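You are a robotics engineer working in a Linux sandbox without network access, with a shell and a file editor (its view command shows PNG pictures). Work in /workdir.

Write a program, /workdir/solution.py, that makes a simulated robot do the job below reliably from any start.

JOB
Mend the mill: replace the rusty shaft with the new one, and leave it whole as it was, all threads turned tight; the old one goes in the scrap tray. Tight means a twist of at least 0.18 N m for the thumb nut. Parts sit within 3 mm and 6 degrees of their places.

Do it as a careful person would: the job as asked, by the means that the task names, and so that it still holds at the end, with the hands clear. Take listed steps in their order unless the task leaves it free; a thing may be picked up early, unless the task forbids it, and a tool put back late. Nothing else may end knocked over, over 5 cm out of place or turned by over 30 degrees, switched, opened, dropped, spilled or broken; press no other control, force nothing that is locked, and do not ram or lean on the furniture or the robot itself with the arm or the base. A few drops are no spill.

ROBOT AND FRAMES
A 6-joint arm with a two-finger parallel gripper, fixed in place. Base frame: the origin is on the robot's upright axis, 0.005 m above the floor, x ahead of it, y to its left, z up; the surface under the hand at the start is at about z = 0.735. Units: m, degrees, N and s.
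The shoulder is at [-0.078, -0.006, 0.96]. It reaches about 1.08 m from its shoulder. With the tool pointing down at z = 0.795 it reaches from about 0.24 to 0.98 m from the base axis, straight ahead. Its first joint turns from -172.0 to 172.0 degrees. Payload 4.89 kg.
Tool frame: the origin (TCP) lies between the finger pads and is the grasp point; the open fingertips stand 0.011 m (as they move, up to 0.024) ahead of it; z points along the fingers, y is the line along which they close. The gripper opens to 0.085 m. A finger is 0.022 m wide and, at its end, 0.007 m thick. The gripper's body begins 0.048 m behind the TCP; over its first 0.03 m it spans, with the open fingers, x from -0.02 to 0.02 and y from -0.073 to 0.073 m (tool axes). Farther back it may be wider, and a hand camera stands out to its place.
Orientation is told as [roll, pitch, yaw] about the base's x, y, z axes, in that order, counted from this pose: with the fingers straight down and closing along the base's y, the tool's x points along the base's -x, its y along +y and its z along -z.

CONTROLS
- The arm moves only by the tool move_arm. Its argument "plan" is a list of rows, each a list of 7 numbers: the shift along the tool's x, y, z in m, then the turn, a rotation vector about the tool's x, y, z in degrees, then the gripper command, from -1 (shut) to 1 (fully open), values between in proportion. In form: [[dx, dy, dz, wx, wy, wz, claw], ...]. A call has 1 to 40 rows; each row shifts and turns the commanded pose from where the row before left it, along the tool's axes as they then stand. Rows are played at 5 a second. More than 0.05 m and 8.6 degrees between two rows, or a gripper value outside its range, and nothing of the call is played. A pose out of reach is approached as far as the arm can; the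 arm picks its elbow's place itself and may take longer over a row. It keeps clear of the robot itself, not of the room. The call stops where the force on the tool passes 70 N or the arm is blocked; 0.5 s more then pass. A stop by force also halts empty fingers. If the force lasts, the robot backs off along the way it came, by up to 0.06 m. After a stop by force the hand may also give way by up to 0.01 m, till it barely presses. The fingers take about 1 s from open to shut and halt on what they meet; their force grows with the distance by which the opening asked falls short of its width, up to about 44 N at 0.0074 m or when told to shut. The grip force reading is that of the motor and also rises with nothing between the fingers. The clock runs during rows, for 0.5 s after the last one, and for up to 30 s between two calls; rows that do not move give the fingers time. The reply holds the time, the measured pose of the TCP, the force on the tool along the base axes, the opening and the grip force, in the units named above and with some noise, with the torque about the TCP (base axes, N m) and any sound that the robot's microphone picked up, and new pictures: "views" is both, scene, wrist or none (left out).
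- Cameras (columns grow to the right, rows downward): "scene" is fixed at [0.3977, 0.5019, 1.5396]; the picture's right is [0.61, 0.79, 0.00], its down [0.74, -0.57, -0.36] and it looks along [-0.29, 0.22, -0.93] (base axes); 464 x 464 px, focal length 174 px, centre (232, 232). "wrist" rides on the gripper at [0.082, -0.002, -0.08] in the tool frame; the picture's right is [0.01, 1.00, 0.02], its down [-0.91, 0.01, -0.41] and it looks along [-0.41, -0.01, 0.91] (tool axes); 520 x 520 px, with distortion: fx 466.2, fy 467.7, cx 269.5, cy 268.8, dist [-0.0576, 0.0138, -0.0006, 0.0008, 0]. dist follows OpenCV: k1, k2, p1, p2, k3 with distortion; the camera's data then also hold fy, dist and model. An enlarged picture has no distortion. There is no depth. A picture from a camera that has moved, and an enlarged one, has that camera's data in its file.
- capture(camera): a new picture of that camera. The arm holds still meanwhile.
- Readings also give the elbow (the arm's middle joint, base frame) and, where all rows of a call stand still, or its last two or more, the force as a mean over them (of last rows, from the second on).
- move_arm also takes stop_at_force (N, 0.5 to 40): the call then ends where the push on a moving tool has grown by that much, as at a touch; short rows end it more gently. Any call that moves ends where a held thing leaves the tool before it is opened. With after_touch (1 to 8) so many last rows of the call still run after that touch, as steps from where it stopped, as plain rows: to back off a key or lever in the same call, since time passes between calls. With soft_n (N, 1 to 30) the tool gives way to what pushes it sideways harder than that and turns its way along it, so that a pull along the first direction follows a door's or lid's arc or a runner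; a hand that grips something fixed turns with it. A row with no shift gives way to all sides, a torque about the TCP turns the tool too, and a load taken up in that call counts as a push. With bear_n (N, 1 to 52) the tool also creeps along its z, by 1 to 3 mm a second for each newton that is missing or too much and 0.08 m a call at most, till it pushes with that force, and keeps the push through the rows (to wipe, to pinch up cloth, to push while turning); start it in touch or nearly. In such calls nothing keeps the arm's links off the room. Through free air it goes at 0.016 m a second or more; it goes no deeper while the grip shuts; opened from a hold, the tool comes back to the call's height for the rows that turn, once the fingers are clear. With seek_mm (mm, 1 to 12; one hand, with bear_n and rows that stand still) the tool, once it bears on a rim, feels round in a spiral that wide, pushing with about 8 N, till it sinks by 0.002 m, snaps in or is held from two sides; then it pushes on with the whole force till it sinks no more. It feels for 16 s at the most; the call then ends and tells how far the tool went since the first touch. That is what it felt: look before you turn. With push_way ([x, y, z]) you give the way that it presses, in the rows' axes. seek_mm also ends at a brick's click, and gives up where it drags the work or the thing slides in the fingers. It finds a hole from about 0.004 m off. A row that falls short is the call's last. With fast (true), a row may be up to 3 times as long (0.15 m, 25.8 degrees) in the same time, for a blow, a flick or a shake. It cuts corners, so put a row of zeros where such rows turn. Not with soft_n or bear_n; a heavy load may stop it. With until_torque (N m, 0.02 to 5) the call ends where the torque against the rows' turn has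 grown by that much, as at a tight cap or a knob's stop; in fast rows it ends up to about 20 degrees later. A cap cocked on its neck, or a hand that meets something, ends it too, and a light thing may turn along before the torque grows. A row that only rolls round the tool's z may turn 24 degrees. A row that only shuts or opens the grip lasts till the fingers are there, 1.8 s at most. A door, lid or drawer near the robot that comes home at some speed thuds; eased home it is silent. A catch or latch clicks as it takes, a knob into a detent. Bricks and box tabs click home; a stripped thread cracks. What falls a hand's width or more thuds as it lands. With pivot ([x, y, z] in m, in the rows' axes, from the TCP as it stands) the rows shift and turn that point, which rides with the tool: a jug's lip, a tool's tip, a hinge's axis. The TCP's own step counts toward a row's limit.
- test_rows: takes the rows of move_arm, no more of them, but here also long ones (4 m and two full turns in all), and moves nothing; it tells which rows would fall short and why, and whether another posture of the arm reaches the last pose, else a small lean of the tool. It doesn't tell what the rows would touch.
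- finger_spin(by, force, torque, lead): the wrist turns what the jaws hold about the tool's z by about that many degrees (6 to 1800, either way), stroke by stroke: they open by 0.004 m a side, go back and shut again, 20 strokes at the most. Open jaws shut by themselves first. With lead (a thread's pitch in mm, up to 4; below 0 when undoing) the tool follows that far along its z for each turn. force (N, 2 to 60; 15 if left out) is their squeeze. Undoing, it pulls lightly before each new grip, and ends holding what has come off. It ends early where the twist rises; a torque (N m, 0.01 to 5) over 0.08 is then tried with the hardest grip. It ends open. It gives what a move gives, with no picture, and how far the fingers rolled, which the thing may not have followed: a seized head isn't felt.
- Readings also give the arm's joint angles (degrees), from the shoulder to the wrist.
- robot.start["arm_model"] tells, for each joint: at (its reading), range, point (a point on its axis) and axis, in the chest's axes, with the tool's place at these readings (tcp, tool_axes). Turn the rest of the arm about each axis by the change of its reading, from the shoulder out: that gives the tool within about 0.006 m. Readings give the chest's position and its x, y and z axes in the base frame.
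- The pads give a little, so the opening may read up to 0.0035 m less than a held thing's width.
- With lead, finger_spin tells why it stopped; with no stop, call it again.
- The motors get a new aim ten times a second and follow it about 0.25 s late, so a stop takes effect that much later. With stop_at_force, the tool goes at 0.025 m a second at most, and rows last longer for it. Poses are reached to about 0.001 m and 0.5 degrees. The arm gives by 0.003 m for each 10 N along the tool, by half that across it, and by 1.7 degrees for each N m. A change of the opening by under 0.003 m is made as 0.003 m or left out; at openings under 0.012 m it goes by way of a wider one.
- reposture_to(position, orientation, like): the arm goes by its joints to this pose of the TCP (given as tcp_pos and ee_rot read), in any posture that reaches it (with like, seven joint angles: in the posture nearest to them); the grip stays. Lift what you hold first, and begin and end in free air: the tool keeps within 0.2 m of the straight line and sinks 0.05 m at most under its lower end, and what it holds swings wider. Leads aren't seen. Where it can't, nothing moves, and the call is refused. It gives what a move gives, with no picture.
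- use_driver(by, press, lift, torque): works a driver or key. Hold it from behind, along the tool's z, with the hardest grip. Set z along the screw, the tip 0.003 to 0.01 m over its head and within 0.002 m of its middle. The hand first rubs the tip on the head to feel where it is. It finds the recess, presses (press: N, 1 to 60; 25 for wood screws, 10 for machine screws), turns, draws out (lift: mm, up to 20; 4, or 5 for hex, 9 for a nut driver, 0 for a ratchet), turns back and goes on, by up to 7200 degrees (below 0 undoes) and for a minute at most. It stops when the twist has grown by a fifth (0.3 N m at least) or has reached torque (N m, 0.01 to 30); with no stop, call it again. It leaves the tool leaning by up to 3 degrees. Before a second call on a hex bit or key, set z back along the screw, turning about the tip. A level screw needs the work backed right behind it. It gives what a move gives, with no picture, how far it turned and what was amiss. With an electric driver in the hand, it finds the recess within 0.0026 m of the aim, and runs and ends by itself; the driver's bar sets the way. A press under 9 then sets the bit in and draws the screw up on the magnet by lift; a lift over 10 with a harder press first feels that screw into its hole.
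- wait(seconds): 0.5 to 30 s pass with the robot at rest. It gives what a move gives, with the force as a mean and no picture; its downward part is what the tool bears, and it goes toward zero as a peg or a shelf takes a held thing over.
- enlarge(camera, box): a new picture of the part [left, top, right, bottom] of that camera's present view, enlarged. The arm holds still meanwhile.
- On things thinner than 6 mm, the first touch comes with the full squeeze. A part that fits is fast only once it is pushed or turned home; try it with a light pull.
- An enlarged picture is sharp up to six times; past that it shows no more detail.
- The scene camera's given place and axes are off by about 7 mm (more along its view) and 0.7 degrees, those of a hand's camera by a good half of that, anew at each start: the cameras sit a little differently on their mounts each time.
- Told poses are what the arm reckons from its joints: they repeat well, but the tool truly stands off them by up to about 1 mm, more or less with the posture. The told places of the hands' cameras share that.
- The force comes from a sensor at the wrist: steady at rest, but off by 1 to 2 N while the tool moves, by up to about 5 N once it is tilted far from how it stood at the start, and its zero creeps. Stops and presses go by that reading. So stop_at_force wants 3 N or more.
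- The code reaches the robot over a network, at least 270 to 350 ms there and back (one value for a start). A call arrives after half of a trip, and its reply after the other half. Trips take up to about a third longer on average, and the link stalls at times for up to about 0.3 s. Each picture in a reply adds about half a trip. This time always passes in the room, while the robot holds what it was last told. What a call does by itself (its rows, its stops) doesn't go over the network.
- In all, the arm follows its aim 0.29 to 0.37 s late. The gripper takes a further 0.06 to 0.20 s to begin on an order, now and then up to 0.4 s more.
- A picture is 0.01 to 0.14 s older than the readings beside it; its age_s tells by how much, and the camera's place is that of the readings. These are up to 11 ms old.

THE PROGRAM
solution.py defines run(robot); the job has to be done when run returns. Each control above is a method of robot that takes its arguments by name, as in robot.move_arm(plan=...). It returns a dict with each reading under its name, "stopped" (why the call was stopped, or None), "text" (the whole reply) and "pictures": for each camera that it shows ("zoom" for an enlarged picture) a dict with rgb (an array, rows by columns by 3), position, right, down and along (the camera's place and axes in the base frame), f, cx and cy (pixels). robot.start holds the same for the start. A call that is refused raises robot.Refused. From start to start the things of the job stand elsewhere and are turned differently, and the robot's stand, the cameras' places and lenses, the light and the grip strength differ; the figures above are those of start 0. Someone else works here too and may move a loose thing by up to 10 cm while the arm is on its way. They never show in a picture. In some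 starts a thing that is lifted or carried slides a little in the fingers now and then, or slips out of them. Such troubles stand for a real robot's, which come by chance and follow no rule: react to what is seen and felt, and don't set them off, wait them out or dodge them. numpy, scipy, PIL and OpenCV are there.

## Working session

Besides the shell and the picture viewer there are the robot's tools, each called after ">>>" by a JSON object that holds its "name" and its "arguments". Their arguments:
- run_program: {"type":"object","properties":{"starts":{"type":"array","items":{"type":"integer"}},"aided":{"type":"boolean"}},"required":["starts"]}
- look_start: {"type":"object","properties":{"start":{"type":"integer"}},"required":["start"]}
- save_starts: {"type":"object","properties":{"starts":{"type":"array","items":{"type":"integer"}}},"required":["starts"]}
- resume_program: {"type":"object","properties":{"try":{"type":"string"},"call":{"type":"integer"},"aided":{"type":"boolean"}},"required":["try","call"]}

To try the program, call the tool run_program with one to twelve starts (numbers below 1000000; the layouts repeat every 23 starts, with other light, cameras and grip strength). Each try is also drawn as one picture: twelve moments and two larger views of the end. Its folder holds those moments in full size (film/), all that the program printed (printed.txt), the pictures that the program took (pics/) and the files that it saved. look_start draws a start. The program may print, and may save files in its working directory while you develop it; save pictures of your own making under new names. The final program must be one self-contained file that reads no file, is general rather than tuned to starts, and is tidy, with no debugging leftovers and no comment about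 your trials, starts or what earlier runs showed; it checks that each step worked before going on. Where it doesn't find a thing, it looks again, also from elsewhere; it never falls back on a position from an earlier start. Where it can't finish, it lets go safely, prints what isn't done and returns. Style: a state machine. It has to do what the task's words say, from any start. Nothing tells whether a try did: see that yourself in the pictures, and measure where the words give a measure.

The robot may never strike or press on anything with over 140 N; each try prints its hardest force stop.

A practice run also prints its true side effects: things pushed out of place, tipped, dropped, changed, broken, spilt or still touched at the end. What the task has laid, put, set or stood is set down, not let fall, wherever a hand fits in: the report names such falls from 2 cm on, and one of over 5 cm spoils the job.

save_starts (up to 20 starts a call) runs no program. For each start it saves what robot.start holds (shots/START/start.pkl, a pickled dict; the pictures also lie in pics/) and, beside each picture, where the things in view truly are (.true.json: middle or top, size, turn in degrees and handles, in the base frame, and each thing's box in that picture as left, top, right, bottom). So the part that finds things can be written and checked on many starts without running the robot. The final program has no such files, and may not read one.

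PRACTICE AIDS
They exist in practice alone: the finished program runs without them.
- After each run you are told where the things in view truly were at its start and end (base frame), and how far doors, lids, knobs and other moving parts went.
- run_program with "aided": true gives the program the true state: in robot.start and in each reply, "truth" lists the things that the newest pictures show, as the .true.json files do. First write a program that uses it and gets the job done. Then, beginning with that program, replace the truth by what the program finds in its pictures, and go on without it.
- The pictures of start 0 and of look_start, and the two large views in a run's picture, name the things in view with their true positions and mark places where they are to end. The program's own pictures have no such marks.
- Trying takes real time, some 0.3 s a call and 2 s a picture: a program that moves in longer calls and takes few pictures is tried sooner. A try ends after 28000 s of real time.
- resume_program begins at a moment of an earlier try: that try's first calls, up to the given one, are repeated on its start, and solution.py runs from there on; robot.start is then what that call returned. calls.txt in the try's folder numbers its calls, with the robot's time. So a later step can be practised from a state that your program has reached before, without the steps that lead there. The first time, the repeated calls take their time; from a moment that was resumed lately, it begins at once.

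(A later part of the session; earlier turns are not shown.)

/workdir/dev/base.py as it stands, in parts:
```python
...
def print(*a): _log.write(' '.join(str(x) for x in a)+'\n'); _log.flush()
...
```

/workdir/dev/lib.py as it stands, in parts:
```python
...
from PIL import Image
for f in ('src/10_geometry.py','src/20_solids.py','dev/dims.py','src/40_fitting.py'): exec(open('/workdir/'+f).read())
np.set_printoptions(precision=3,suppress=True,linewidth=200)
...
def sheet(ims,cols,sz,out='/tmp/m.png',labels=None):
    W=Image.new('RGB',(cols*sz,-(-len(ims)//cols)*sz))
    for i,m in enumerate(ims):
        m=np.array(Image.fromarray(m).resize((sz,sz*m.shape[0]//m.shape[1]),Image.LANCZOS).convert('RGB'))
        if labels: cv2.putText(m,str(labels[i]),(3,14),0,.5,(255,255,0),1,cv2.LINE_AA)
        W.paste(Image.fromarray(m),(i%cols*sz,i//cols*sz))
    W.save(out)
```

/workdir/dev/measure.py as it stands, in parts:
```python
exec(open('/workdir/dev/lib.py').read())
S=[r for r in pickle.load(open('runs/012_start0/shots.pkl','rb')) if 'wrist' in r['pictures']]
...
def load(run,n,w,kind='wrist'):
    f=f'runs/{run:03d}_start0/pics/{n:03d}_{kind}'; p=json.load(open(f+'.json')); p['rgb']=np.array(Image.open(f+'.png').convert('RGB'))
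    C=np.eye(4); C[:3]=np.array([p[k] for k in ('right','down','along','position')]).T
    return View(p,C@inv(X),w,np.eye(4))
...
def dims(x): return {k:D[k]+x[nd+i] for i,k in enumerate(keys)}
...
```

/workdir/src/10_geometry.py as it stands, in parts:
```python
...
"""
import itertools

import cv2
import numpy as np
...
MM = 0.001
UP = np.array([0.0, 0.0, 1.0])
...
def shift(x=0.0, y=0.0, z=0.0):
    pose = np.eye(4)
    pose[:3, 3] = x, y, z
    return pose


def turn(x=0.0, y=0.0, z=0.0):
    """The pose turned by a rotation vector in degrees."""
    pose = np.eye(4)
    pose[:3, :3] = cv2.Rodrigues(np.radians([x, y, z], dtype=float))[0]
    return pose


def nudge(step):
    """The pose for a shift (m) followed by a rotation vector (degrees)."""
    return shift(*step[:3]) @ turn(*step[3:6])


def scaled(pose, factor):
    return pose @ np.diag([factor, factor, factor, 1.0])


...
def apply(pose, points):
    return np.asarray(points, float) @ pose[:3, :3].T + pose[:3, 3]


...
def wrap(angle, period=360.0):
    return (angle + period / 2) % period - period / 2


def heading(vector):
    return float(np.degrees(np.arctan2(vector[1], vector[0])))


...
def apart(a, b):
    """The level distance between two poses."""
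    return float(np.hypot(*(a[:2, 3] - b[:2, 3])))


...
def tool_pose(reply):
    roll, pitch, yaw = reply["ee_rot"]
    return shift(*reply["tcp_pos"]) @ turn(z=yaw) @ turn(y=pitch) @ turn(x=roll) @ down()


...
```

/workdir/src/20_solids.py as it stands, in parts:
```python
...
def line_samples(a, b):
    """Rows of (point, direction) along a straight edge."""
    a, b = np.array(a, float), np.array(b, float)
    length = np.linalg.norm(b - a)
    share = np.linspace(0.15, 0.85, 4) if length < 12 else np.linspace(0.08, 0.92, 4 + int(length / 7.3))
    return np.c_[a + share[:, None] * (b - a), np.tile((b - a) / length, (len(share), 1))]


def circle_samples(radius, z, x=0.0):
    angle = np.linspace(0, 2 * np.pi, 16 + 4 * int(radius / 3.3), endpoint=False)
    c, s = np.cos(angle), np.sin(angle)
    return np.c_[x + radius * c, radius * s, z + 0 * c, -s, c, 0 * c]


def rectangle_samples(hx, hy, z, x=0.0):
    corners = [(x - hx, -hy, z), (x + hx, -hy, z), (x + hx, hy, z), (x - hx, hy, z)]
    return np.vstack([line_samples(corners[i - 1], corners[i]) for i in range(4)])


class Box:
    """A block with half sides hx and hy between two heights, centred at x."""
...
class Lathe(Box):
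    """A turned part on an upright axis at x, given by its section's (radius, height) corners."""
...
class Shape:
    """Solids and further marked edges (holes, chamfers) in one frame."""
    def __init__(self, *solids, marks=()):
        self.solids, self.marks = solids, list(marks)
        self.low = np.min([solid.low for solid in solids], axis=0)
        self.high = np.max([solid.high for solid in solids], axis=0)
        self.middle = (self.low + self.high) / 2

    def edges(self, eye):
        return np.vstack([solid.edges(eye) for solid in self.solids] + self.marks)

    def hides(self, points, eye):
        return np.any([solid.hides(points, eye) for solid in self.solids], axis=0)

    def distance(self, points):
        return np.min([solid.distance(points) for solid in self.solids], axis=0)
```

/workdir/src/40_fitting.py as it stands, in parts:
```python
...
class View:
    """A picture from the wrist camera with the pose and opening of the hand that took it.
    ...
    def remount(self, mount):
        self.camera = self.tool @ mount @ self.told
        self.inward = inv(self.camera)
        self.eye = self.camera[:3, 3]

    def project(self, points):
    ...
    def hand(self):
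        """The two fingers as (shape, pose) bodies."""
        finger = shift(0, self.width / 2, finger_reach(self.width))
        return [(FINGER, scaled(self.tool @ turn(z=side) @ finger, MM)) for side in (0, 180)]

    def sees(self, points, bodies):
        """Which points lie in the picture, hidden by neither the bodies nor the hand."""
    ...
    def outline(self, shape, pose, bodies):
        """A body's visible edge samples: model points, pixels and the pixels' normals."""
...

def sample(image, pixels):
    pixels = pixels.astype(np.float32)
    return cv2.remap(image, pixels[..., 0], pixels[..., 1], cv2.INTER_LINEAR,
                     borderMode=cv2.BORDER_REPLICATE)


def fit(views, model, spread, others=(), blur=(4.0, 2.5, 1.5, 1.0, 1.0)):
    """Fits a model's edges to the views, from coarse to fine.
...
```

View /tmp/m.png

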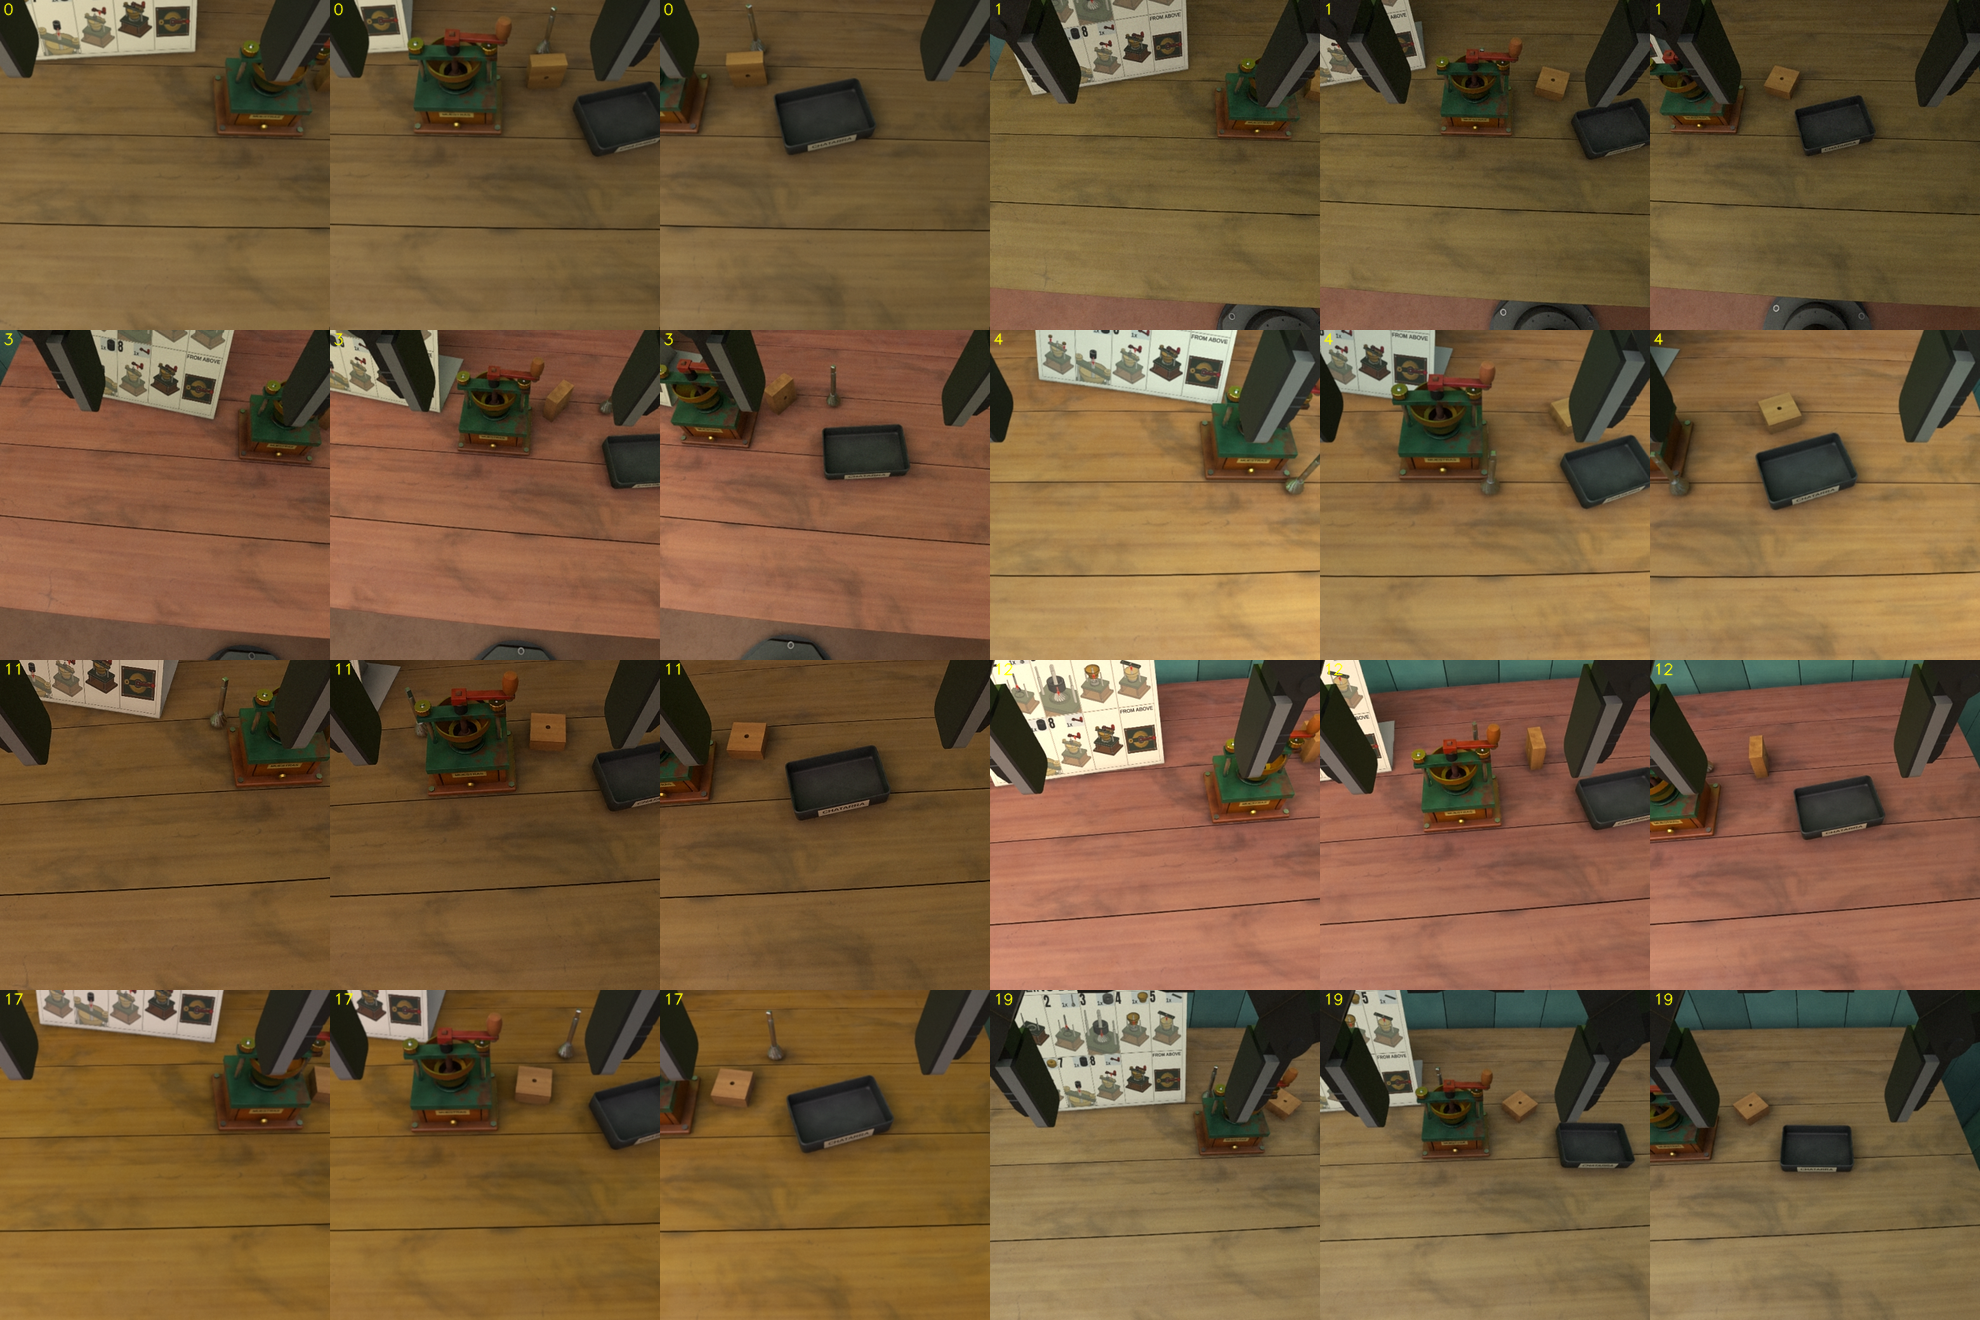

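```bash
cd /workdir && cat > src/30_models.py <<'E'
# ------------------------------------------------------------------------------------ models
# Each part has its origin on its axis at its foot. The frame has its origin on the table, its x
# along the bridge bar and its y towards the back.

POST_X = 55.45
POST = [(0, 73), (4.33, 73), (4.33, 132), (2.7, 133), (2.7, 160.3), (2.1, 161.1), (0, 161.1)]

FRAME = Shape(
    Box(81.2, 69.9, 0, 10.6, outline=False), Box(62, 52, 10, 60.2, outline=False),
    Box(6, 10, 28, 40, y=-62, outline=False), Box(69.9, 56.3, 60.2, 73.1),
    Lathe([(32.1, 73), (32.1, 79), (28.1, 79), (26.7, 77.8), (26.7, 73)], [1, 2, 3]),
    Lathe(POST, [5], -POST_X), Lathe(POST, [5], POST_X),
    marks=[circle_samples(4.2, 73.1), rectangle_samples(81.2, 69.9, 10.6)])
SQUARE_END = Shape(Box(4.14, 4.14, 101.4, 116.2), marks=[rectangle_samples(3.0, 3.0, 117.8)])
SHAFT = Shape(
    Lathe([(0, 0), (2.7, 0), (2.7, 12), (0, 12)], [1]),
    Lathe([(0, 12), (18.3, 12), (18.3, 14.5), (7.7, 35), (0, 35)], [1, 3]),
    Lathe([(0, 35), (5.76, 35), (5.76, 101.2), (0, 101.2)], [2]),
    Lathe([(0, 101), (5.0, 101), (5.0, 116), (3.6, 117.6), (0, 117.6)], [3]))
RING = Shape(Lathe([(20, 0), (25.9, 0), (25.9, 23), (20.1, 23), (15, 9)], [1, 2, 3]))
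HOPPER = Shape(Lathe(
    [(27.3, 0), (29.9, 0), (29.9, 11.2), (44.8, 34.4), (44.8, 46.1), (42.4, 46.1), (42.4, 35.5),
     (27.1, 11), (19.8, 11), (19.8, 8), (27.3, 8)], range(1, 9)))
BAR = Shape(Box(67.8, 11.64, 0, 8), marks=[
    circle_samples(6.3, 8), circle_samples(3.5, 8, -POST_X), circle_samples(3.5, 8, POST_X)])
NUT = Shape(Lathe([(3, 0), (7.2, 0), (7.2, 4.1), (12.3, 4.1), (12.3, 12.6), (3, 12.6)], [1, 3, 4, 5]))
COLLAR = Shape(Lathe([(6.85, 0), (10.35, 0), (10.35, 19.45), (6.85, 19.45)], range(4)))
CRANK = Shape(
    Box(10.66, 10.66, 0, 12.1), Box(35, 6.76, 5.4, 10.7, x=45),
    Lathe([(0, 11), (6.7, 11), (11.1, 21.2), (11.1, 31.2), (8.8, 41.9), (0, 41.9)], [4], 72.95),
    marks=[rectangle_samples(4.27, 4.27, 12.1)])
TRAY = Shape(
    Box(80, 54, 0, 3, outline=False),
    *[Box(1.5, 54, 0, 34, x=x, outline=False) for x in (-78.5, 78.5)],
    *[Box(80, 1.5, 0, 34, y=y, outline=False) for y in (-52.5, 52.5)],
    marks=[rectangle_samples(80, 54, 0), rectangle_samples(83, 57, 35)])
FINGER = Shape(
    Box(11.5, 4.2, -38, 0.5, y=3.7, outline=False), Box(11.5, 5, -38, -6, y=11, outline=False),
    Box(15, 16, -58, -30, y=20, outline=False), Box(20, 25, -90, -50, y=15, outline=False))

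SEATS = {
    "rusty shaft": (SHAFT, shift(z=61.8)),
    "ring burr": (RING, shift(z=74.1)),
    "hopper": (HOPPER, shift(z=89.55)),
    "bridge bar": (BAR, shift(z=136.2)),
    "left nut": (NUT, shift(x=-POST_X, z=145.1)),
    "right nut": (NUT, shift(x=POST_X, z=145.1)),
    "collar": (COLLAR, shift(z=145.1)),
    "crank": (CRANK, shift(z=164.7) @ turn(y=2.8)),
}


E
python3 - <<'E'
s=open('/workdir/src/20_solids.py').read()
s=s.replace('''        self.middle = (self.low + self.high) / 2

    def edges(self, eye):
        return np.vstack([solid.edges(eye) for solid in self.solids] + self.marks)

    def hides(self, points, eye):
        return np.any([solid.hides(points, eye) for solid in self.solids], axis=0)
''','''        self.middle = (self.low + self.high) / 2
        self.radius = np.linalg.norm(self.high - self.middle)

    def edges(self, eye):
        return np.vstack([solid.edges(eye) for solid in self.solids] + self.marks)

    def hides(self, points, eye):
        ray, middle = points - eye, self.middle - eye
        hidden = (ray @ middle) ** 2 > (middle @ middle - self.radius ** 2) * (ray * ray).sum(axis=1)
        if hidden.any():
            hidden[hidden] = np.any([solid.hides(points[hidden], eye) for solid in self.solids], axis=0)
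        return hidden
''')
open('/workdir/src/20_solids.py','w').write(s)
s=open('/workdir/dev/lib.py').read()
s=s.replace("for f in ('src/10_geometry.py','src/20_solids.py','dev/dims.py','src/40_fitting.py'): exec(open('/workdir/'+f).read())","for f in sorted(glob.glob('/workdir/src/*.py')): exec(compile(open(f).read(),f,'exec'))")
open('/workdir/dev/lib.py','w').write(s)
s=open('/workdir/dev/measure.py').read()
s=s.replace("exec(open('/workdir/dev/lib.py').read())","exec(open('/workdir/dev/lib.py').read());exec(open('/workdir/dev/dims.py').read())")
open('/workdir/dev/measure.py','w').write(s)
E
cat > dev/data.py <<'E'
exec(open('/workdir/dev/lib.py').read())
import time
STARTS=(0,1,3,4,5,8,11,12,13,17,19,35)
def data(s):
    S=pickle.load(open(f'/workdir/runs/012_start{s}/shots.pkl','rb'))
    T={}
    for r in S:
        for t in r.get('truth') or []: T.setdefault(t['name'],t)
    V={}
    for r in S:
        if 'wrist' in r['pictures']: V.setdefault(r['tag'],[]).append(View(r['pictures']['wrist'],tool_pose(r),r['gripper_width'],np.eye(4)))
    return V,T
def whole(pose): return [(FRAME,pose)]+[(sh,pose@se) for sh,se in SEATS.values()]
def calib(views,M):
    def pose(x): return scaled(M@shift(*x[6:9])@turn(z=x[9]),MM*(1+x[10]))
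    def model(x,v): v.remount(nudge(x[:6])); return whole(pose(x))
    x,sup=fit(views,model,[.005]*3+[.6]*3+[.01]*3+[3,.04],blur=(12,9,7,5,4,3,2,1.5,1,1))
    return nudge(x[:6]),pose(x),x,sup
E
cat > /tmp/c.py <<'E'
exec(open('/workdir/dev/data.py').read())
C={}
for s in STARTS:
    V,T=data(s); h=T['brass hopper']; t=time.time()
    M=shift(*h['centre'][:2],.735)@turn(z=h['yaw'])
    mo,po,x,sup=calib(V['calib'],M); k=1+x[10]
    zt=np.mean([T['brass hopper']['centre'][2]-.1128*k,T['bridge bar']['centre'][2]-.1407*k,T['ring burr']['foot_top_z'][0]-.074*k,T['bridge bar']['foot_top_z'][1]-.1452*k,T['rusty shaft']['centre'][2]-.121*k])
    print(s,'sup %.2f'%sup,'mount',x[:3]*1000,x[3:6],'dxy',x[6:8]*1000,'dz %.2f'%((po[2,3]-zt)*1000),'tab %.4f'%po[2,3],T['new shaft']['foot_top_z'],'yaw %.2f k %.4f'%(x[9],k),T['bridge bar']['size'][0]/.136,T['scrap tray']['size'],'%.1fs'%(time.time()-t))
    C[s]=(mo,po)
pickle.dump(C,open('/workdir/dev/calib.pkl','wb'))
E
python3 /tmp/c.py
```

```text
0 sup 0.71 mount [-2.93  -0.05   5.985] [0.112 0.342 0.007] dxy [ 0.045 -0.427] dz -0.23 tab 0.7336 [0.735, 0.853] yaw -0.10 k 1.0102 1.0 [0.154, 0.102] 0.8s
1 sup 0.74 mount [-5.588 -0.221 -0.471] [-0.197  0.147  0.12 ] dxy [0.542 0.83 ] dz 1.64 tab 0.7326 [0.733, 0.853] yaw 0.50 k 1.0362 1.0220588235294117 [0.15, 0.096] 0.8s
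3 sup 0.73 mount [ 3.745  0.968 -1.931] [-0.207  0.558 -0.232] dxy [1.044 0.154] dz 0.63 tab 0.7373 [0.737, 0.853] yaw 0.07 k 0.9896 0.9852941176470588 [0.165, 0.101] 0.8s
4 sup 0.74 mount [-5.782 -1.729  6.214] [-0.05  -0.169 -0.098] dxy [-1.042  0.225] dz -0.37 tab 0.7461 [0.747, 0.864] yaw -0.12 k 0.9950 0.9926470588235294 [0.147, 0.093] 0.8s
5 sup 0.72 mount [  1.859  -0.389 -13.56 ] [ 0.258 -0.027  0.273] dxy [ 0.204 -0.363] dz 0.62 tab 0.7344 [0.734, 0.855] yaw -0.07 k 1.0313 1.0294117647058825 [0.144, 0.103] 0.8s
8 sup 0.72 mount [-1.611  0.779  7.524] [ 0.532  0.274 -0.098] dxy [-0.252  0.222] dz 1.37 tab 0.7336 [0.733, 0.853] yaw 0.50 k 1.0269 1.0220588235294117 [0.168, 0.099] 0.8s
11 sup 0.76 mount [-4.874  2.715  4.982] [ 0.406  0.245 -0.329] dxy [ 0.393 -0.18 ] dz 0.80 tab 0.7431 [0.742, 0.857] yaw -0.19 k 0.9714 0.9779411764705882 [0.154, 0.09] 0.8s
12 sup 0.75 mount [-2.939 -2.346  4.265] [ 0.216  0.479 -0.297] dxy [-0.924  0.157] dz 0.35 tab 0.7372 [0.737, 0.855] yaw 0.25 k 1.0037 1.0 [0.16, 0.101] 0.8s
13 sup 0.70 mount [-0.778 -0.218  0.289] [-0.     0.429  0.397] dxy [ 1.072 -0.988] dz 0.16 tab 0.7431 [0.744, 0.857] yaw 0.02 k 0.9673 0.9558823529411764 [0.147, 0.095] 0.8s
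17 sup 0.68 mount [-3.547 -3.257 14.044] [-0.266  0.328  1.012] dxy [0.341 0.731] dz 0.77 tab 0.7517 [0.748, 0.861] yaw -1.00 k 0.9368 0.9632352941176471 [0.157, 0.095] 0.7s
19 sup 0.73 mount [ 1.545  1.971 -5.887] [ 0.191  0.33  -0.499] dxy [0.697 0.189] dz -0.59 tab 0.7444 [0.746, 0.858] yaw 0.42 k 0.9636 0.9485294117647058 [0.147, 0.096] 0.8s
35 sup 0.74 mount [-0.112 -0.311 -0.358] [ 0.122 -0.008 -0.499] dxy [0.337 0.047] dz -0.87 tab 0.7355 [0.737, 0.855] yaw 0.23 k 1.0074 1.0 [0.16, 0.101] 0.7s
```

```bash
cd /workdir && sed -i "s/calib(V\['calib'\],M)/calib(V['calib']+V['table']+V['sweep'],M)/" /tmp/c.py && sed -i 's/\[.005\]\*3+\[.6\]/[.005,.004,.008]+[.6]/' dev/data.py && python3 /tmp/c.py && cat > /tmp/v.py <<'E'
exec(open('/workdir/dev/data.py').read())
C=pickle.load(open('/workdir/dev/calib.pkl','rb'))
ims=[]
for s in STARTS:
    V,T=data(s); v=V['table'][2]; v.remount(C[s][0])
    for side in (0,1):
        po=v.hand()[side][1]; k=6
        c=v.project(apply(po,[[0,3,-8]]))[0].round().astype(int).clip(45,475)
        im=cv2.resize(v.rgb[c[1]-45:c[1]+45,c[0]-45:c[0]+45],None,fx=k,fy=k,interpolation=cv2.INTER_CUBIC); im=(255*(im/255.)**.6).astype(np.uint8)
        P=np.vstack([line_samples((11,0,0),(11,0,-30)),line_samples((-11,0,0),(-11,0,-30)),line_samples((11,7,0),(11,7,-30)),line_samples((11,0,0),(-11,0,0)),line_samples((11,0,0),(11,7,0))])[:,:3]
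        for p in v.project(apply(po,P)): cv2.circle(im,tuple(int(round(q)) for q in ((p-(c-45)+.5)*k-.5)),2,(0,255,255),-1)
        ims.append(im[::-1,::-1].copy())
sheet(ims,6,320)
E
python3 /tmp/v.py
```

```text
0 sup 0.71 mount [-3.389 -0.087  7.611] [0.072 0.25  0.196] dxy [ 0.016 -0.437] dz -0.29 tab 0.7344 [0.735, 0.853] yaw -0.33 k 1.0030 1.0 [0.154, 0.102] 1.6s
1 sup 0.75 mount [-6.369 -0.382  2.386] [-0.318 -0.005  0.543] dxy [0.506 0.837] dz 1.52 tab 0.7340 [0.733, 0.853] yaw 0.04 k 1.0235 1.0220588235294117 [0.15, 0.096] 1.8s
3 sup 0.74 mount [ 4.067  0.756 -1.83 ] [-0.336  0.403 -0.039] dxy [1.059 0.151] dz 0.59 tab 0.7373 [0.737, 0.853] yaw -0.17 k 0.9896 0.9852941176470588 [0.165, 0.101] 1.7s
4 sup 0.73 mount [-5.758 -1.58   6.622] [ 0.006 -0.255 -0.003] dxy [-1.018  0.224] dz -0.36 tab 0.7463 [0.747, 0.864] yaw -0.20 k 0.9932 0.9926470588235294 [0.147, 0.093] 1.6s
5 sup 0.72 mount [  1.805  -0.595 -13.079] [ 0.197 -0.086  0.166] dxy [ 0.191 -0.36 ] dz 0.65 tab 0.7347 [0.734, 0.855] yaw 0.04 k 1.0291 1.0294117647058825 [0.144, 0.103] 1.5s
8 sup 0.73 mount [-1.784  0.553  8.67 ] [ 0.448  0.152 -0.101] dxy [-0.269  0.22 ] dz 1.32 tab 0.7342 [0.733, 0.853] yaw 0.49 k 1.0219 1.0220588235294117 [0.168, 0.099] 1.5s
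11 sup 0.77 mount [-3.478  2.607  3.421] [ 0.315 -0.02  -0.207] dxy [ 0.355 -0.175] dz 0.62 tab 0.7420 [0.742, 0.857] yaw -0.38 k 0.9786 0.9779411764705882 [0.154, 0.09] 1.6s
12 sup 0.76 mount [-2.703 -2.269  4.543] [ 0.212  0.343 -0.082] dxy [-0.935  0.176] dz 0.27 tab 0.7372 [0.737, 0.855] yaw 0.00 k 1.0026 1.0 [0.16, 0.101] 1.5s
13 sup 0.70 mount [-0.942 -0.197  1.315] [-0.012  0.317  0.641] dxy [ 1.083 -0.994] dz 0.15 tab 0.7436 [0.744, 0.857] yaw -0.26 k 0.9631 0.9558823529411764 [0.147, 0.095] 1.3s
17 sup 0.68 mount [-0.383 -3.411  7.995] [-0.263  0.2    0.259] dxy [0.259 0.778] dz 0.72 tab 0.7488 [0.748, 0.861] yaw -0.13 k 0.9613 0.9632352941176471 [0.157, 0.095] 1.6s
19 sup 0.74 mount [ 0.951  1.719 -3.408] [ 0.081  0.156 -0.4  ] dxy [0.672 0.19 ] dz -0.65 tab 0.7455 [0.746, 0.858] yaw 0.27 k 0.9538 0.9485294117647058 [0.147, 0.096] 1.6s
35 sup 0.74 mount [-0.669 -0.357  1.573] [ 0.107 -0.107 -0.345] dxy [0.33  0.043] dz -0.90 tab 0.7365 [0.737, 0.855] yaw 0.03 k 0.9991 1.0 [0.16, 0.101] 1.6s
```

View /tmp/m.png

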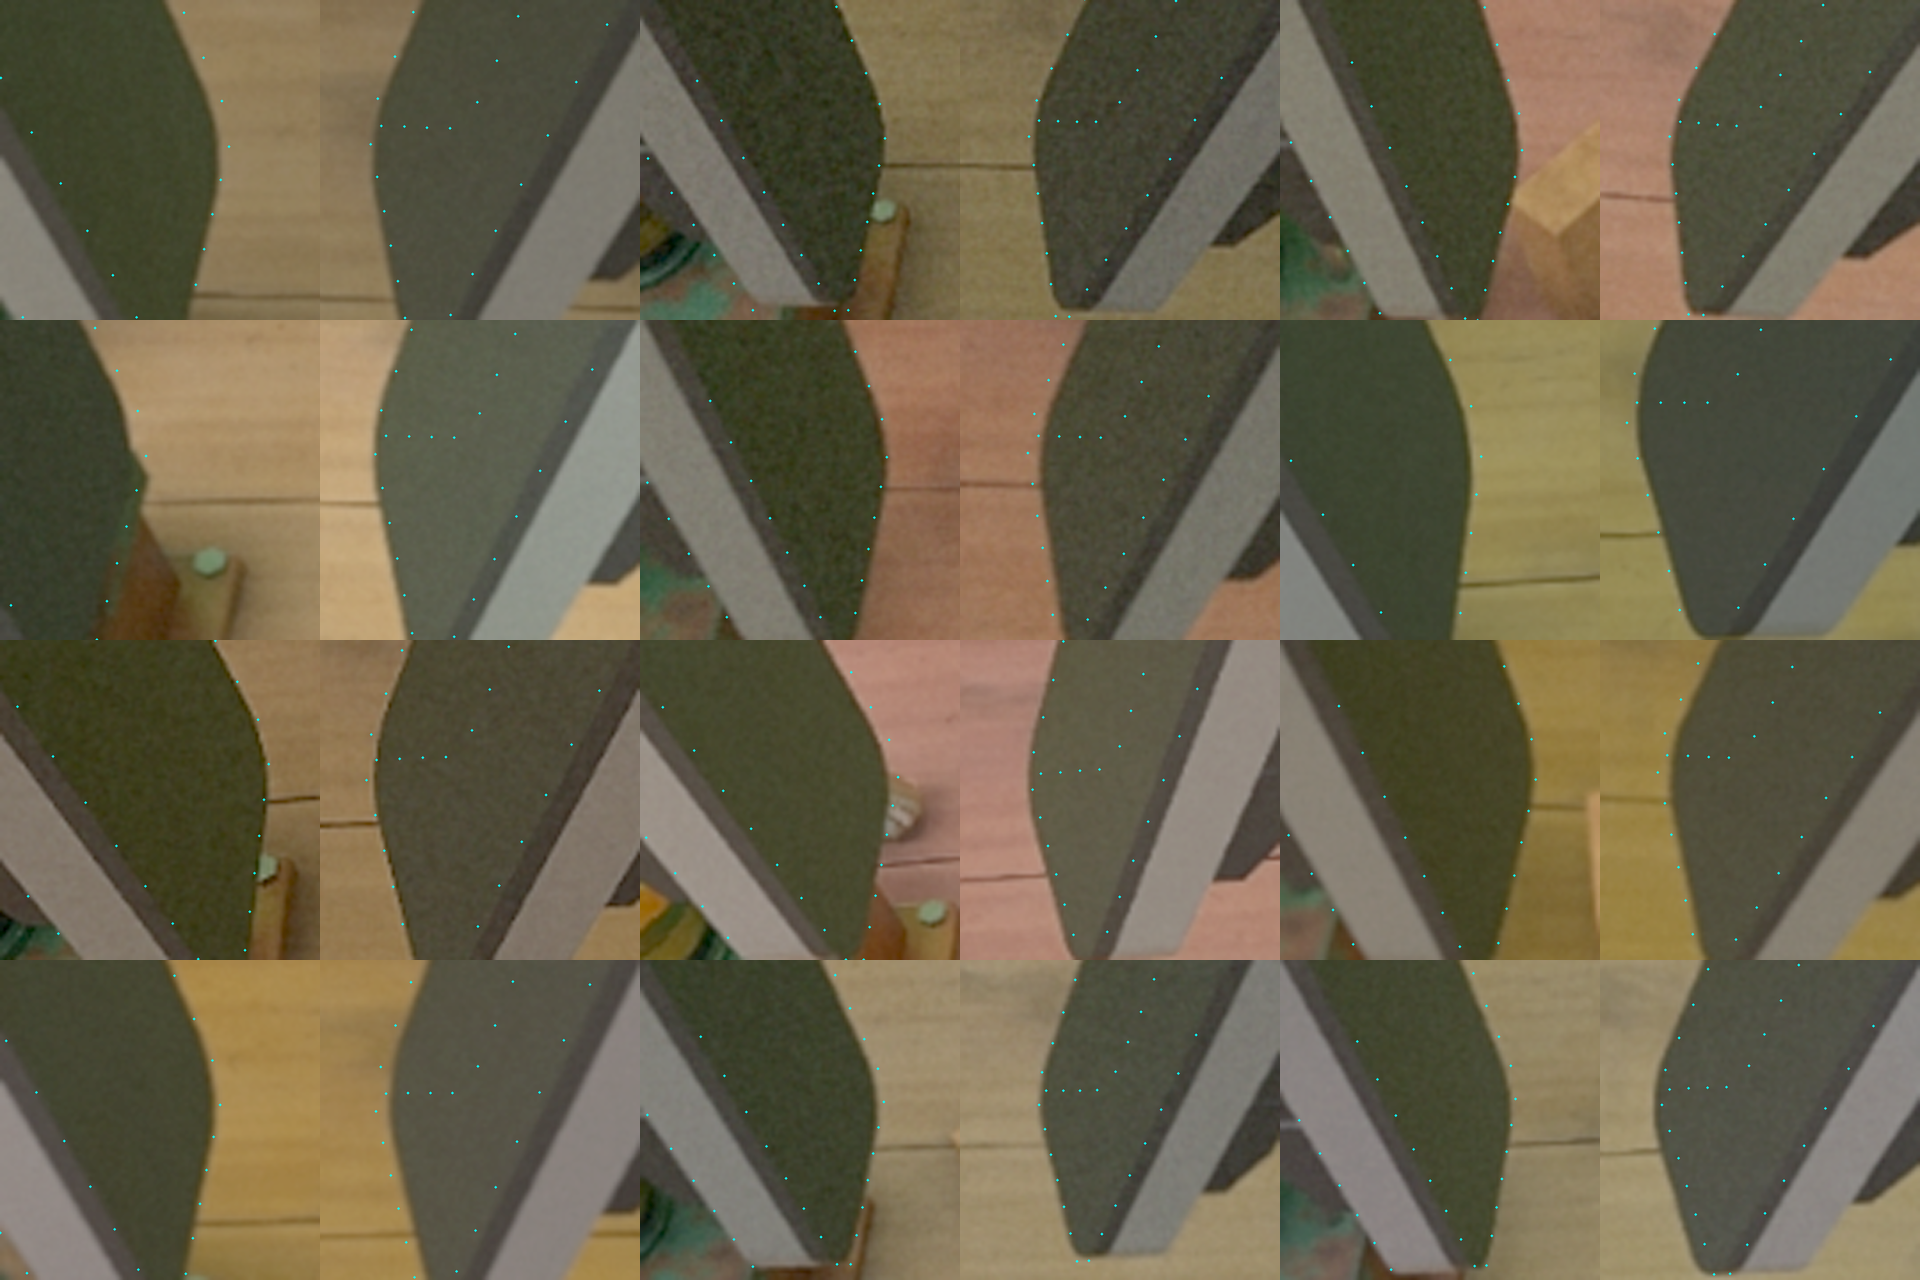

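```bash
cd /workdir && python3 - <<'E'
s=open('src/40_fitting.py').read()
s=s.replace('''

def sample(image, pixels):''','''
    @cached_property
    def evidence(self):
        """For eight directions, how much each pixel speaks for an edge there (log odds)."""
        dx, dy = (cv2.Sobel(self.tone, cv2.CV_32F, *order, scale=1 / 8) for order in ((1, 0), (0, 1)))
        xx, xy, yy = (cv2.GaussianBlur((a * b).sum(axis=2), (0, 0), 1.0)
                      for a, b in ((dx, dx), (dx, dy), (dy, dy)))
        floor = 0.02 ** 2 + 2 * np.median(xx + yy)
        odds = []
        for angle in np.arange(8) * np.pi / 8:
            c, s = float(np.cos(angle)), float(np.sin(angle))
            energy = (4 * (c * c * xx + 2 * c * s * xy + s * s * yy) - 3 * (xx + yy)).clip(0)
            edge = cv2.dilate(energy / (energy + floor), np.ones((3, 3), np.uint8))
            usual = cv2.blur(edge, (61, 61)).clip(0.1, 0.65)
            odds.append(edge * np.log(0.7 / usual) + (1 - edge) * np.log(0.3 / (1 - usual)))
        return np.array(odds, np.float16)

    @cached_property
    def contrast(self):
        """The picture's tones less that of the table, the prevailing warm colour."""
        tones = self.tone[::8, ::8].reshape(-1, 3)
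        warmth = tones[:, 0] - tones[:, 2]
        return self.tone - np.median(tones[warmth >= min(0.25, np.median(warmth))], axis=0)


def sample(image, pixels):''')
open('src/40_fitting.py','w').write(s)
s=open('src/10_geometry.py').read()
s=s.replace("import itertools\n","import itertools\nfrom functools import cached_property\n")
open('src/10_geometry.py','w').write(s)
E
cat > src/50_search.py <<'E'
# ------------------------------------------------------------------------------------ search

def green(view):
    red, green_, blue = np.moveaxis(view.tone, -1, 0)
    return ((green_ - red) / 0.2).clip(0, 1) * ((green_ - blue + 0.05) / 0.15).clip(0, 1)


def dark(view):
    red, _, blue = np.moveaxis(view.contrast, -1, 0)
    return (-red / 0.4).clip(0, 1) * ((blue - red) / 0.3).clip(0, 1)


def unlike_table(view):
    light = view.contrast.mean(axis=2)
    odd = (view.contrast.var(axis=2) / 0.07 ** 2 + (light / 0.45) ** 2) ** 2
    return odd / (odd + 1)


def level_grid(centre, radius, cell):
    side = np.arange(-round(radius / cell), round(radius / cell) + 1) * cell
    return np.stack(np.meshgrid(side, side, [0.0], indexing="ij"), axis=-1)[:, :, 0] + centre


def tint_map(views, tint, grid, bodies):
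    """A tint's mean over the views at the grid's points, and how many views show each."""
    total, count = np.zeros((2, *grid.shape[:2]))
    for view in views:
        seen = view.sees(grid.reshape(-1, 3), bodies).reshape(count.shape)
        total += seen * sample(tint(view), view.project(grid))
        count += seen
    return total / (count + 0.2), count


def blobs(views, tint, size, centre, radius, bodies):
    """Yields the middles of tinted patches of about that size, the clearest first."""
    cell = max(0.004, size / 8)
    grid = level_grid(centre, radius, cell)
    level, _ = tint_map(views, tint, grid, bodies)
    level = (ndimage.gaussian_filter(level, 0.3 * size / cell)
             - ndimage.gaussian_filter(level, 0.9 * size / cell))
    while level.max() > 0.01:
        spot = grid[np.unravel_index(level.argmax(), level.shape)]
        level[np.linalg.norm(grid - spot, axis=2) < max(0.02, size / 2)] = 0
        yield spot


def odds(views, shape, pose, bodies, offsets=np.zeros((1, 3))):
    """How much the views speak for the shape at the pose, shifted by each of the offsets."""
    total = np.zeros(len(offsets))
    for view in views:
        points, _, normals = view.outline(shape, pose, [(shape, pose), *bodies])
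        way = np.round(np.arctan2(normals[:, 1], normals[:, 0]) * 8 / np.pi).astype(int) % 8
        pixels = view.project(apply(pose, points) + offsets[:, None])
        pixels = np.round(pixels).astype(int).clip(0, view.size - 1)
        total += view.evidence[way, pixels[..., 1], pixels[..., 0]].sum(axis=1, dtype=float)
    return total


def best_shifts(views, shape, poses, bodies, radius, count):
    """The poses, each shifted level to where it matches best; the best count of them."""
    offsets = level_grid(np.zeros(3), radius, radius / 7).reshape(-1, 3)
    found = []
    for pose in poses:
        score = odds(views, shape, pose, bodies, offsets)
        found.append((score.max(), shift(*offsets[score.argmax()]) @ pose))
    return [pose for _, pose in sorted(found, key=lambda item: -item[0])[:count]]


E
cat > /tmp/c.py <<'E'
exec(open('/workdir/dev/data.py').read())
C=pickle.load(open('/workdir/dev/calib.pkl','rb'))
ims=[]
for s in STARTS:
    V,T=data(s); mo,M=C[s]; t=time.time(); vs=V['sweep']
    out=[]
    for spot in itertools.islice(blobs(vs,green,.13,np.array([.06,0,.81]),1.0,[]),3):
        ps=best_shifts(vs,FRAME,[scaled(shift(*spot[:2],.735)@turn(z=y),MM) for y in range(0,180,6)],[],.03,1)
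        for p in ps:
          for fl in (0,180):
            p0=scaled(p,1000)@turn(z=fl)
            po=lambda x: scaled(p0@shift(*x[:3])@turn(z=x[3]),MM*(1+x[4]))
            x,sup=fit(vs,lambda x,v: whole(po(x)),[.01,.01,.01,4,.03],blur=(6,4,3,2,2))
            B=whole(po(x)); sc=sum(odds(vs,a,b,B)[0] for a,b in B)
            out.append('%.0fmm %.0f° s%.2f o%.0f'%(apart(po(x),M)*1000,wrap(heading(po(x)[:,0])-heading(M[:,0])),sup,sc))
    print(s,' | '.join(out),'%.1fs'%(time.time()-t))
    t=time.time(); vs=V['sweep']+V['table']+V['calib']; [v.remount(mo) for v in vs]; B=whole(M); k=np.linalg.norm(M[:3,0]); tab=M[2,3]
    n=np.array(T['new shaft']['centre'][:2])
    sp=list(itertools.islice(blobs(vs,unlike_table,.03,M[:3,3]+.02*UP,.36,B),30))
    ps=best_shifts(vs,SHAFT,[scaled(shift(*q[:2],tab),k) for q in sp],B,.016,4)
    print('    shaft rank',[i for i,q in enumerate(sp) if np.hypot(*(q[:2]-n))<.016],[('%.0fmm %.0f'%(np.hypot(*(p[:2,3]-n))*1000,odds(vs,SHAFT,p,B)[0])) for p in ps],[int(odds([v],SHAFT,scaled(shift(*n,tab),k),B)[0]) for v in vs],'%.1fs'%(time.time()-t))
    lv,_=tint_map(vs,unlike_table,level_grid(M[:3,3]+.02*UP,.45,.004),B); ims.append((lv*255).astype(np.uint8))
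sheet(ims,6,320)
E
python3 /tmp/c.py
```

```text
0 3mm -180° s0.80 o352 | 3mm 0° s0.86 o519 | 18mm 91° s0.57 o-157 | 21mm -85° s0.53 o-265 | 33mm -161° s0.52 o-403 | 33mm 20° s0.51 o-429 2.2s
    shaft rank [1] ['1mm 201', '609mm -12', '352mm -9', '352mm -11'] [0, 0, 37, 0, 41, 36, 9, 45, 29, 3] 1.1s
1 535mm 174° s0.40 o-287 | 535mm -5° s0.40 o-295 | 501mm -88° s0.38 o-308 | 501mm 93° s0.38 o-314 | 462mm -178° s0.46 o-123 | 462mm 2° s0.46 o-125 1.4s
    shaft rank [5, 20] ['1mm 158', '0mm 146', '393mm -106', '102mm -120'] [4, 0, 3, 0, -2, 0, 44, 34, 0, 66] 1.2s
3 1073mm 163° s0.30 o-429 | 1074mm -14° s0.30 o-465 | 731mm 47° s0.46 o-625 | 732mm -135° s0.47 o-596 | 733mm 87° s0.43 o-459 | 728mm -97° s0.42 o-410 1.9s
    shaft rank [0] ['2mm 293', '2mm 296', '461mm -5', '455mm -11'] [80, 64, 0, 0, 10, 85, 0, 33, 0, 0] 1.0s
4 904mm 179° s0.21 o-464 | 898mm 4° s0.21 o-490 | 865mm -153° s0.29 o-321 | 864mm 23° s0.25 o-363 | 924mm -178° s0.32 o-207 | 924mm 2° s0.31 o-216 1.6s
    shaft rank [1] ['1mm 426', '520mm -63', '169mm -12', '169mm -108'] [35, 32, 0, 29, 38, 49, 42, 33, 39, 34] 1.0s
5 15mm 175° s0.66 o-5 | 17mm -1° s0.65 o-34 | 56mm 178° s0.69 o-50 | 57mm -3° s0.68 o-48 | 84mm 101° s0.41 o-392 | 82mm -75° s0.41 o-388 1.5s
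    shaft rank [0] ['1mm 168', '547mm -23', '577mm -23', '303mm -31'] [0, 0, 0, 0, 73, 36, 5, 48, 0, 0] 0.9s
8 677mm -146° s0.29 o-301 | 677mm 35° s0.33 o-329 0.7s
    shaft rank [1] ['2mm 275', '583mm -13', '551mm -6', '536mm -19'] [0, 0, 0, 18, 54, 52, 59, 72, 0, 23] 0.9s
11 7mm -180° s0.86 o418 | 7mm 0° s0.91 o571 | 65mm 89° s0.58 o-263 | 61mm -93° s0.56 o-227 | 7mm -180° s0.86 o419 | 7mm -0° s0.91 o568 2.2s
    shaft rank [0] ['0mm 380', '268mm -14', '345mm -15', '317mm -79'] [59, 0, 0, 49, 58, 0, 60, 58, 37, 63] 1.1s
12 380mm -171° s0.35 o-230 | 380mm 9° s0.35 o-229 | 407mm 129° s0.38 o-252 | 408mm -53° s0.37 o-232 | 456mm -176° s0.39 o-109 | 456mm 4° s0.39 o-109 1.4s
    shaft rank [2] ['1mm 224', '145mm -64', '437mm -96', '147mm -153'] [0, 0, 12, 0, 26, 7, 66, 39, 2, 85] 1.1s
13 1019mm 179° s0.21 o-471 | 1016mm -4° s0.22 o-473 | 555mm 75° s0.20 o-267 | 551mm -100° s0.21 o-263 | 499mm 72° s0.20 o-403 | 499mm -106° s0.20 o-401 1.6s
    shaft rank [0] ['1mm 210', '12mm -26', '353mm -90', '111mm -68'] [0, 38, 0, 0, 0, 0, 26, 39, 1, 78] 1.0s
17 900mm -156° s0.20 o-449 | 891mm 23° s0.20 o-463 | 739mm 90° s0.29 o-520 | 739mm -90° s0.29 o-492 | 740mm 57° s0.25 o-465 | 739mm -127° s0.23 o-490 1.8s
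    shaft rank [0, 26] ['2mm 319', '1mm 284', '6mm 193', '11mm 95'] [72, 0, 0, 0, 49, 79, 32, 39, 23, 0] 1.0s
19 1017mm 163° s0.27 o-574 | 1015mm -14° s0.26 o-581 | 1068mm 145° s0.24 o-449 | 1068mm -35° s0.24 o-464 | 976mm -168° s0.28 o-493 | 977mm 13° s0.29 o-468 1.7s
    shaft rank [0] ['1mm 225', '385mm -0', '385mm -1', '352mm -27'] [0, 1, 0, 29, 20, 0, 53, 55, 4, 66] 1.0s
35 829mm 178° s0.31 o-303 | 836mm -9° s0.30 o-328 | 838mm -163° s0.34 o-170 | 840mm 16° s0.37 o-164 | 761mm 122° s0.30 o-616 | 759mm -57° s0.30 o-557 1.6s
    shaft rank [0] ['2mm 246', '133mm -10', '440mm -45', '216mm -61'] [10, 0, 0, 17, 34, 0, 51, 56, 3, 60] 1.1s
```

View /tmp/m.png

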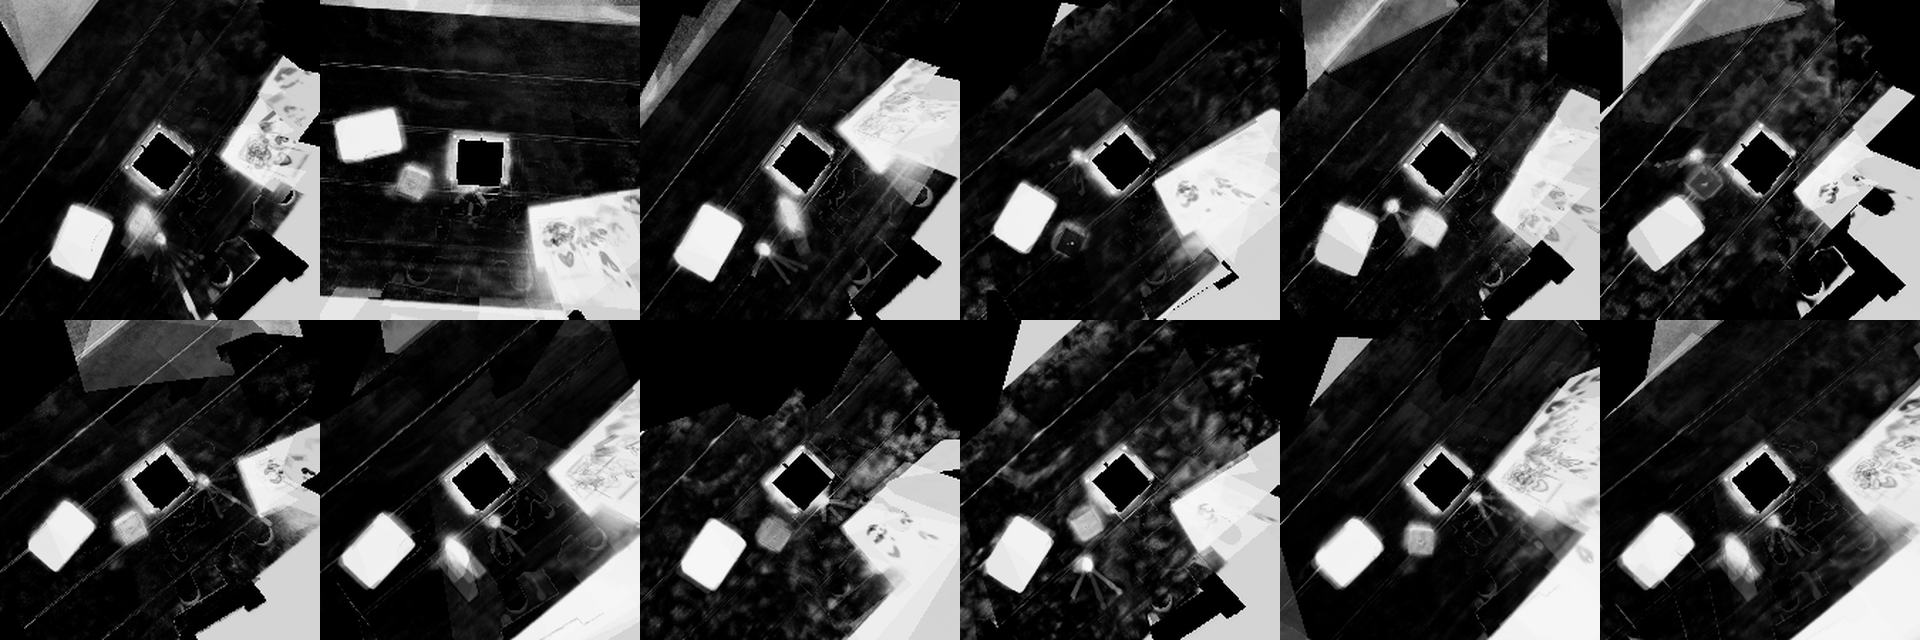

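```bash
cd /workdir && cat > /tmp/v.py <<'E'
exec(open('/workdir/dev/data.py').read())
ims=[]
for s in (1,3,4,5,8,12,17,19):
    V,T=data(s)
    for v in V['sweep']:
        ims.append(v.rgb[::-1,::-1].copy())
    lv,_=tint_map(V['sweep'],green,level_grid(np.array([.06,0,.81]),1.0,.008),[]); ims.append((lv*255).astype(np.uint8))
sheet(ims,8,240)
E
python3 /tmp/v.py
```

```text
(no output)
```

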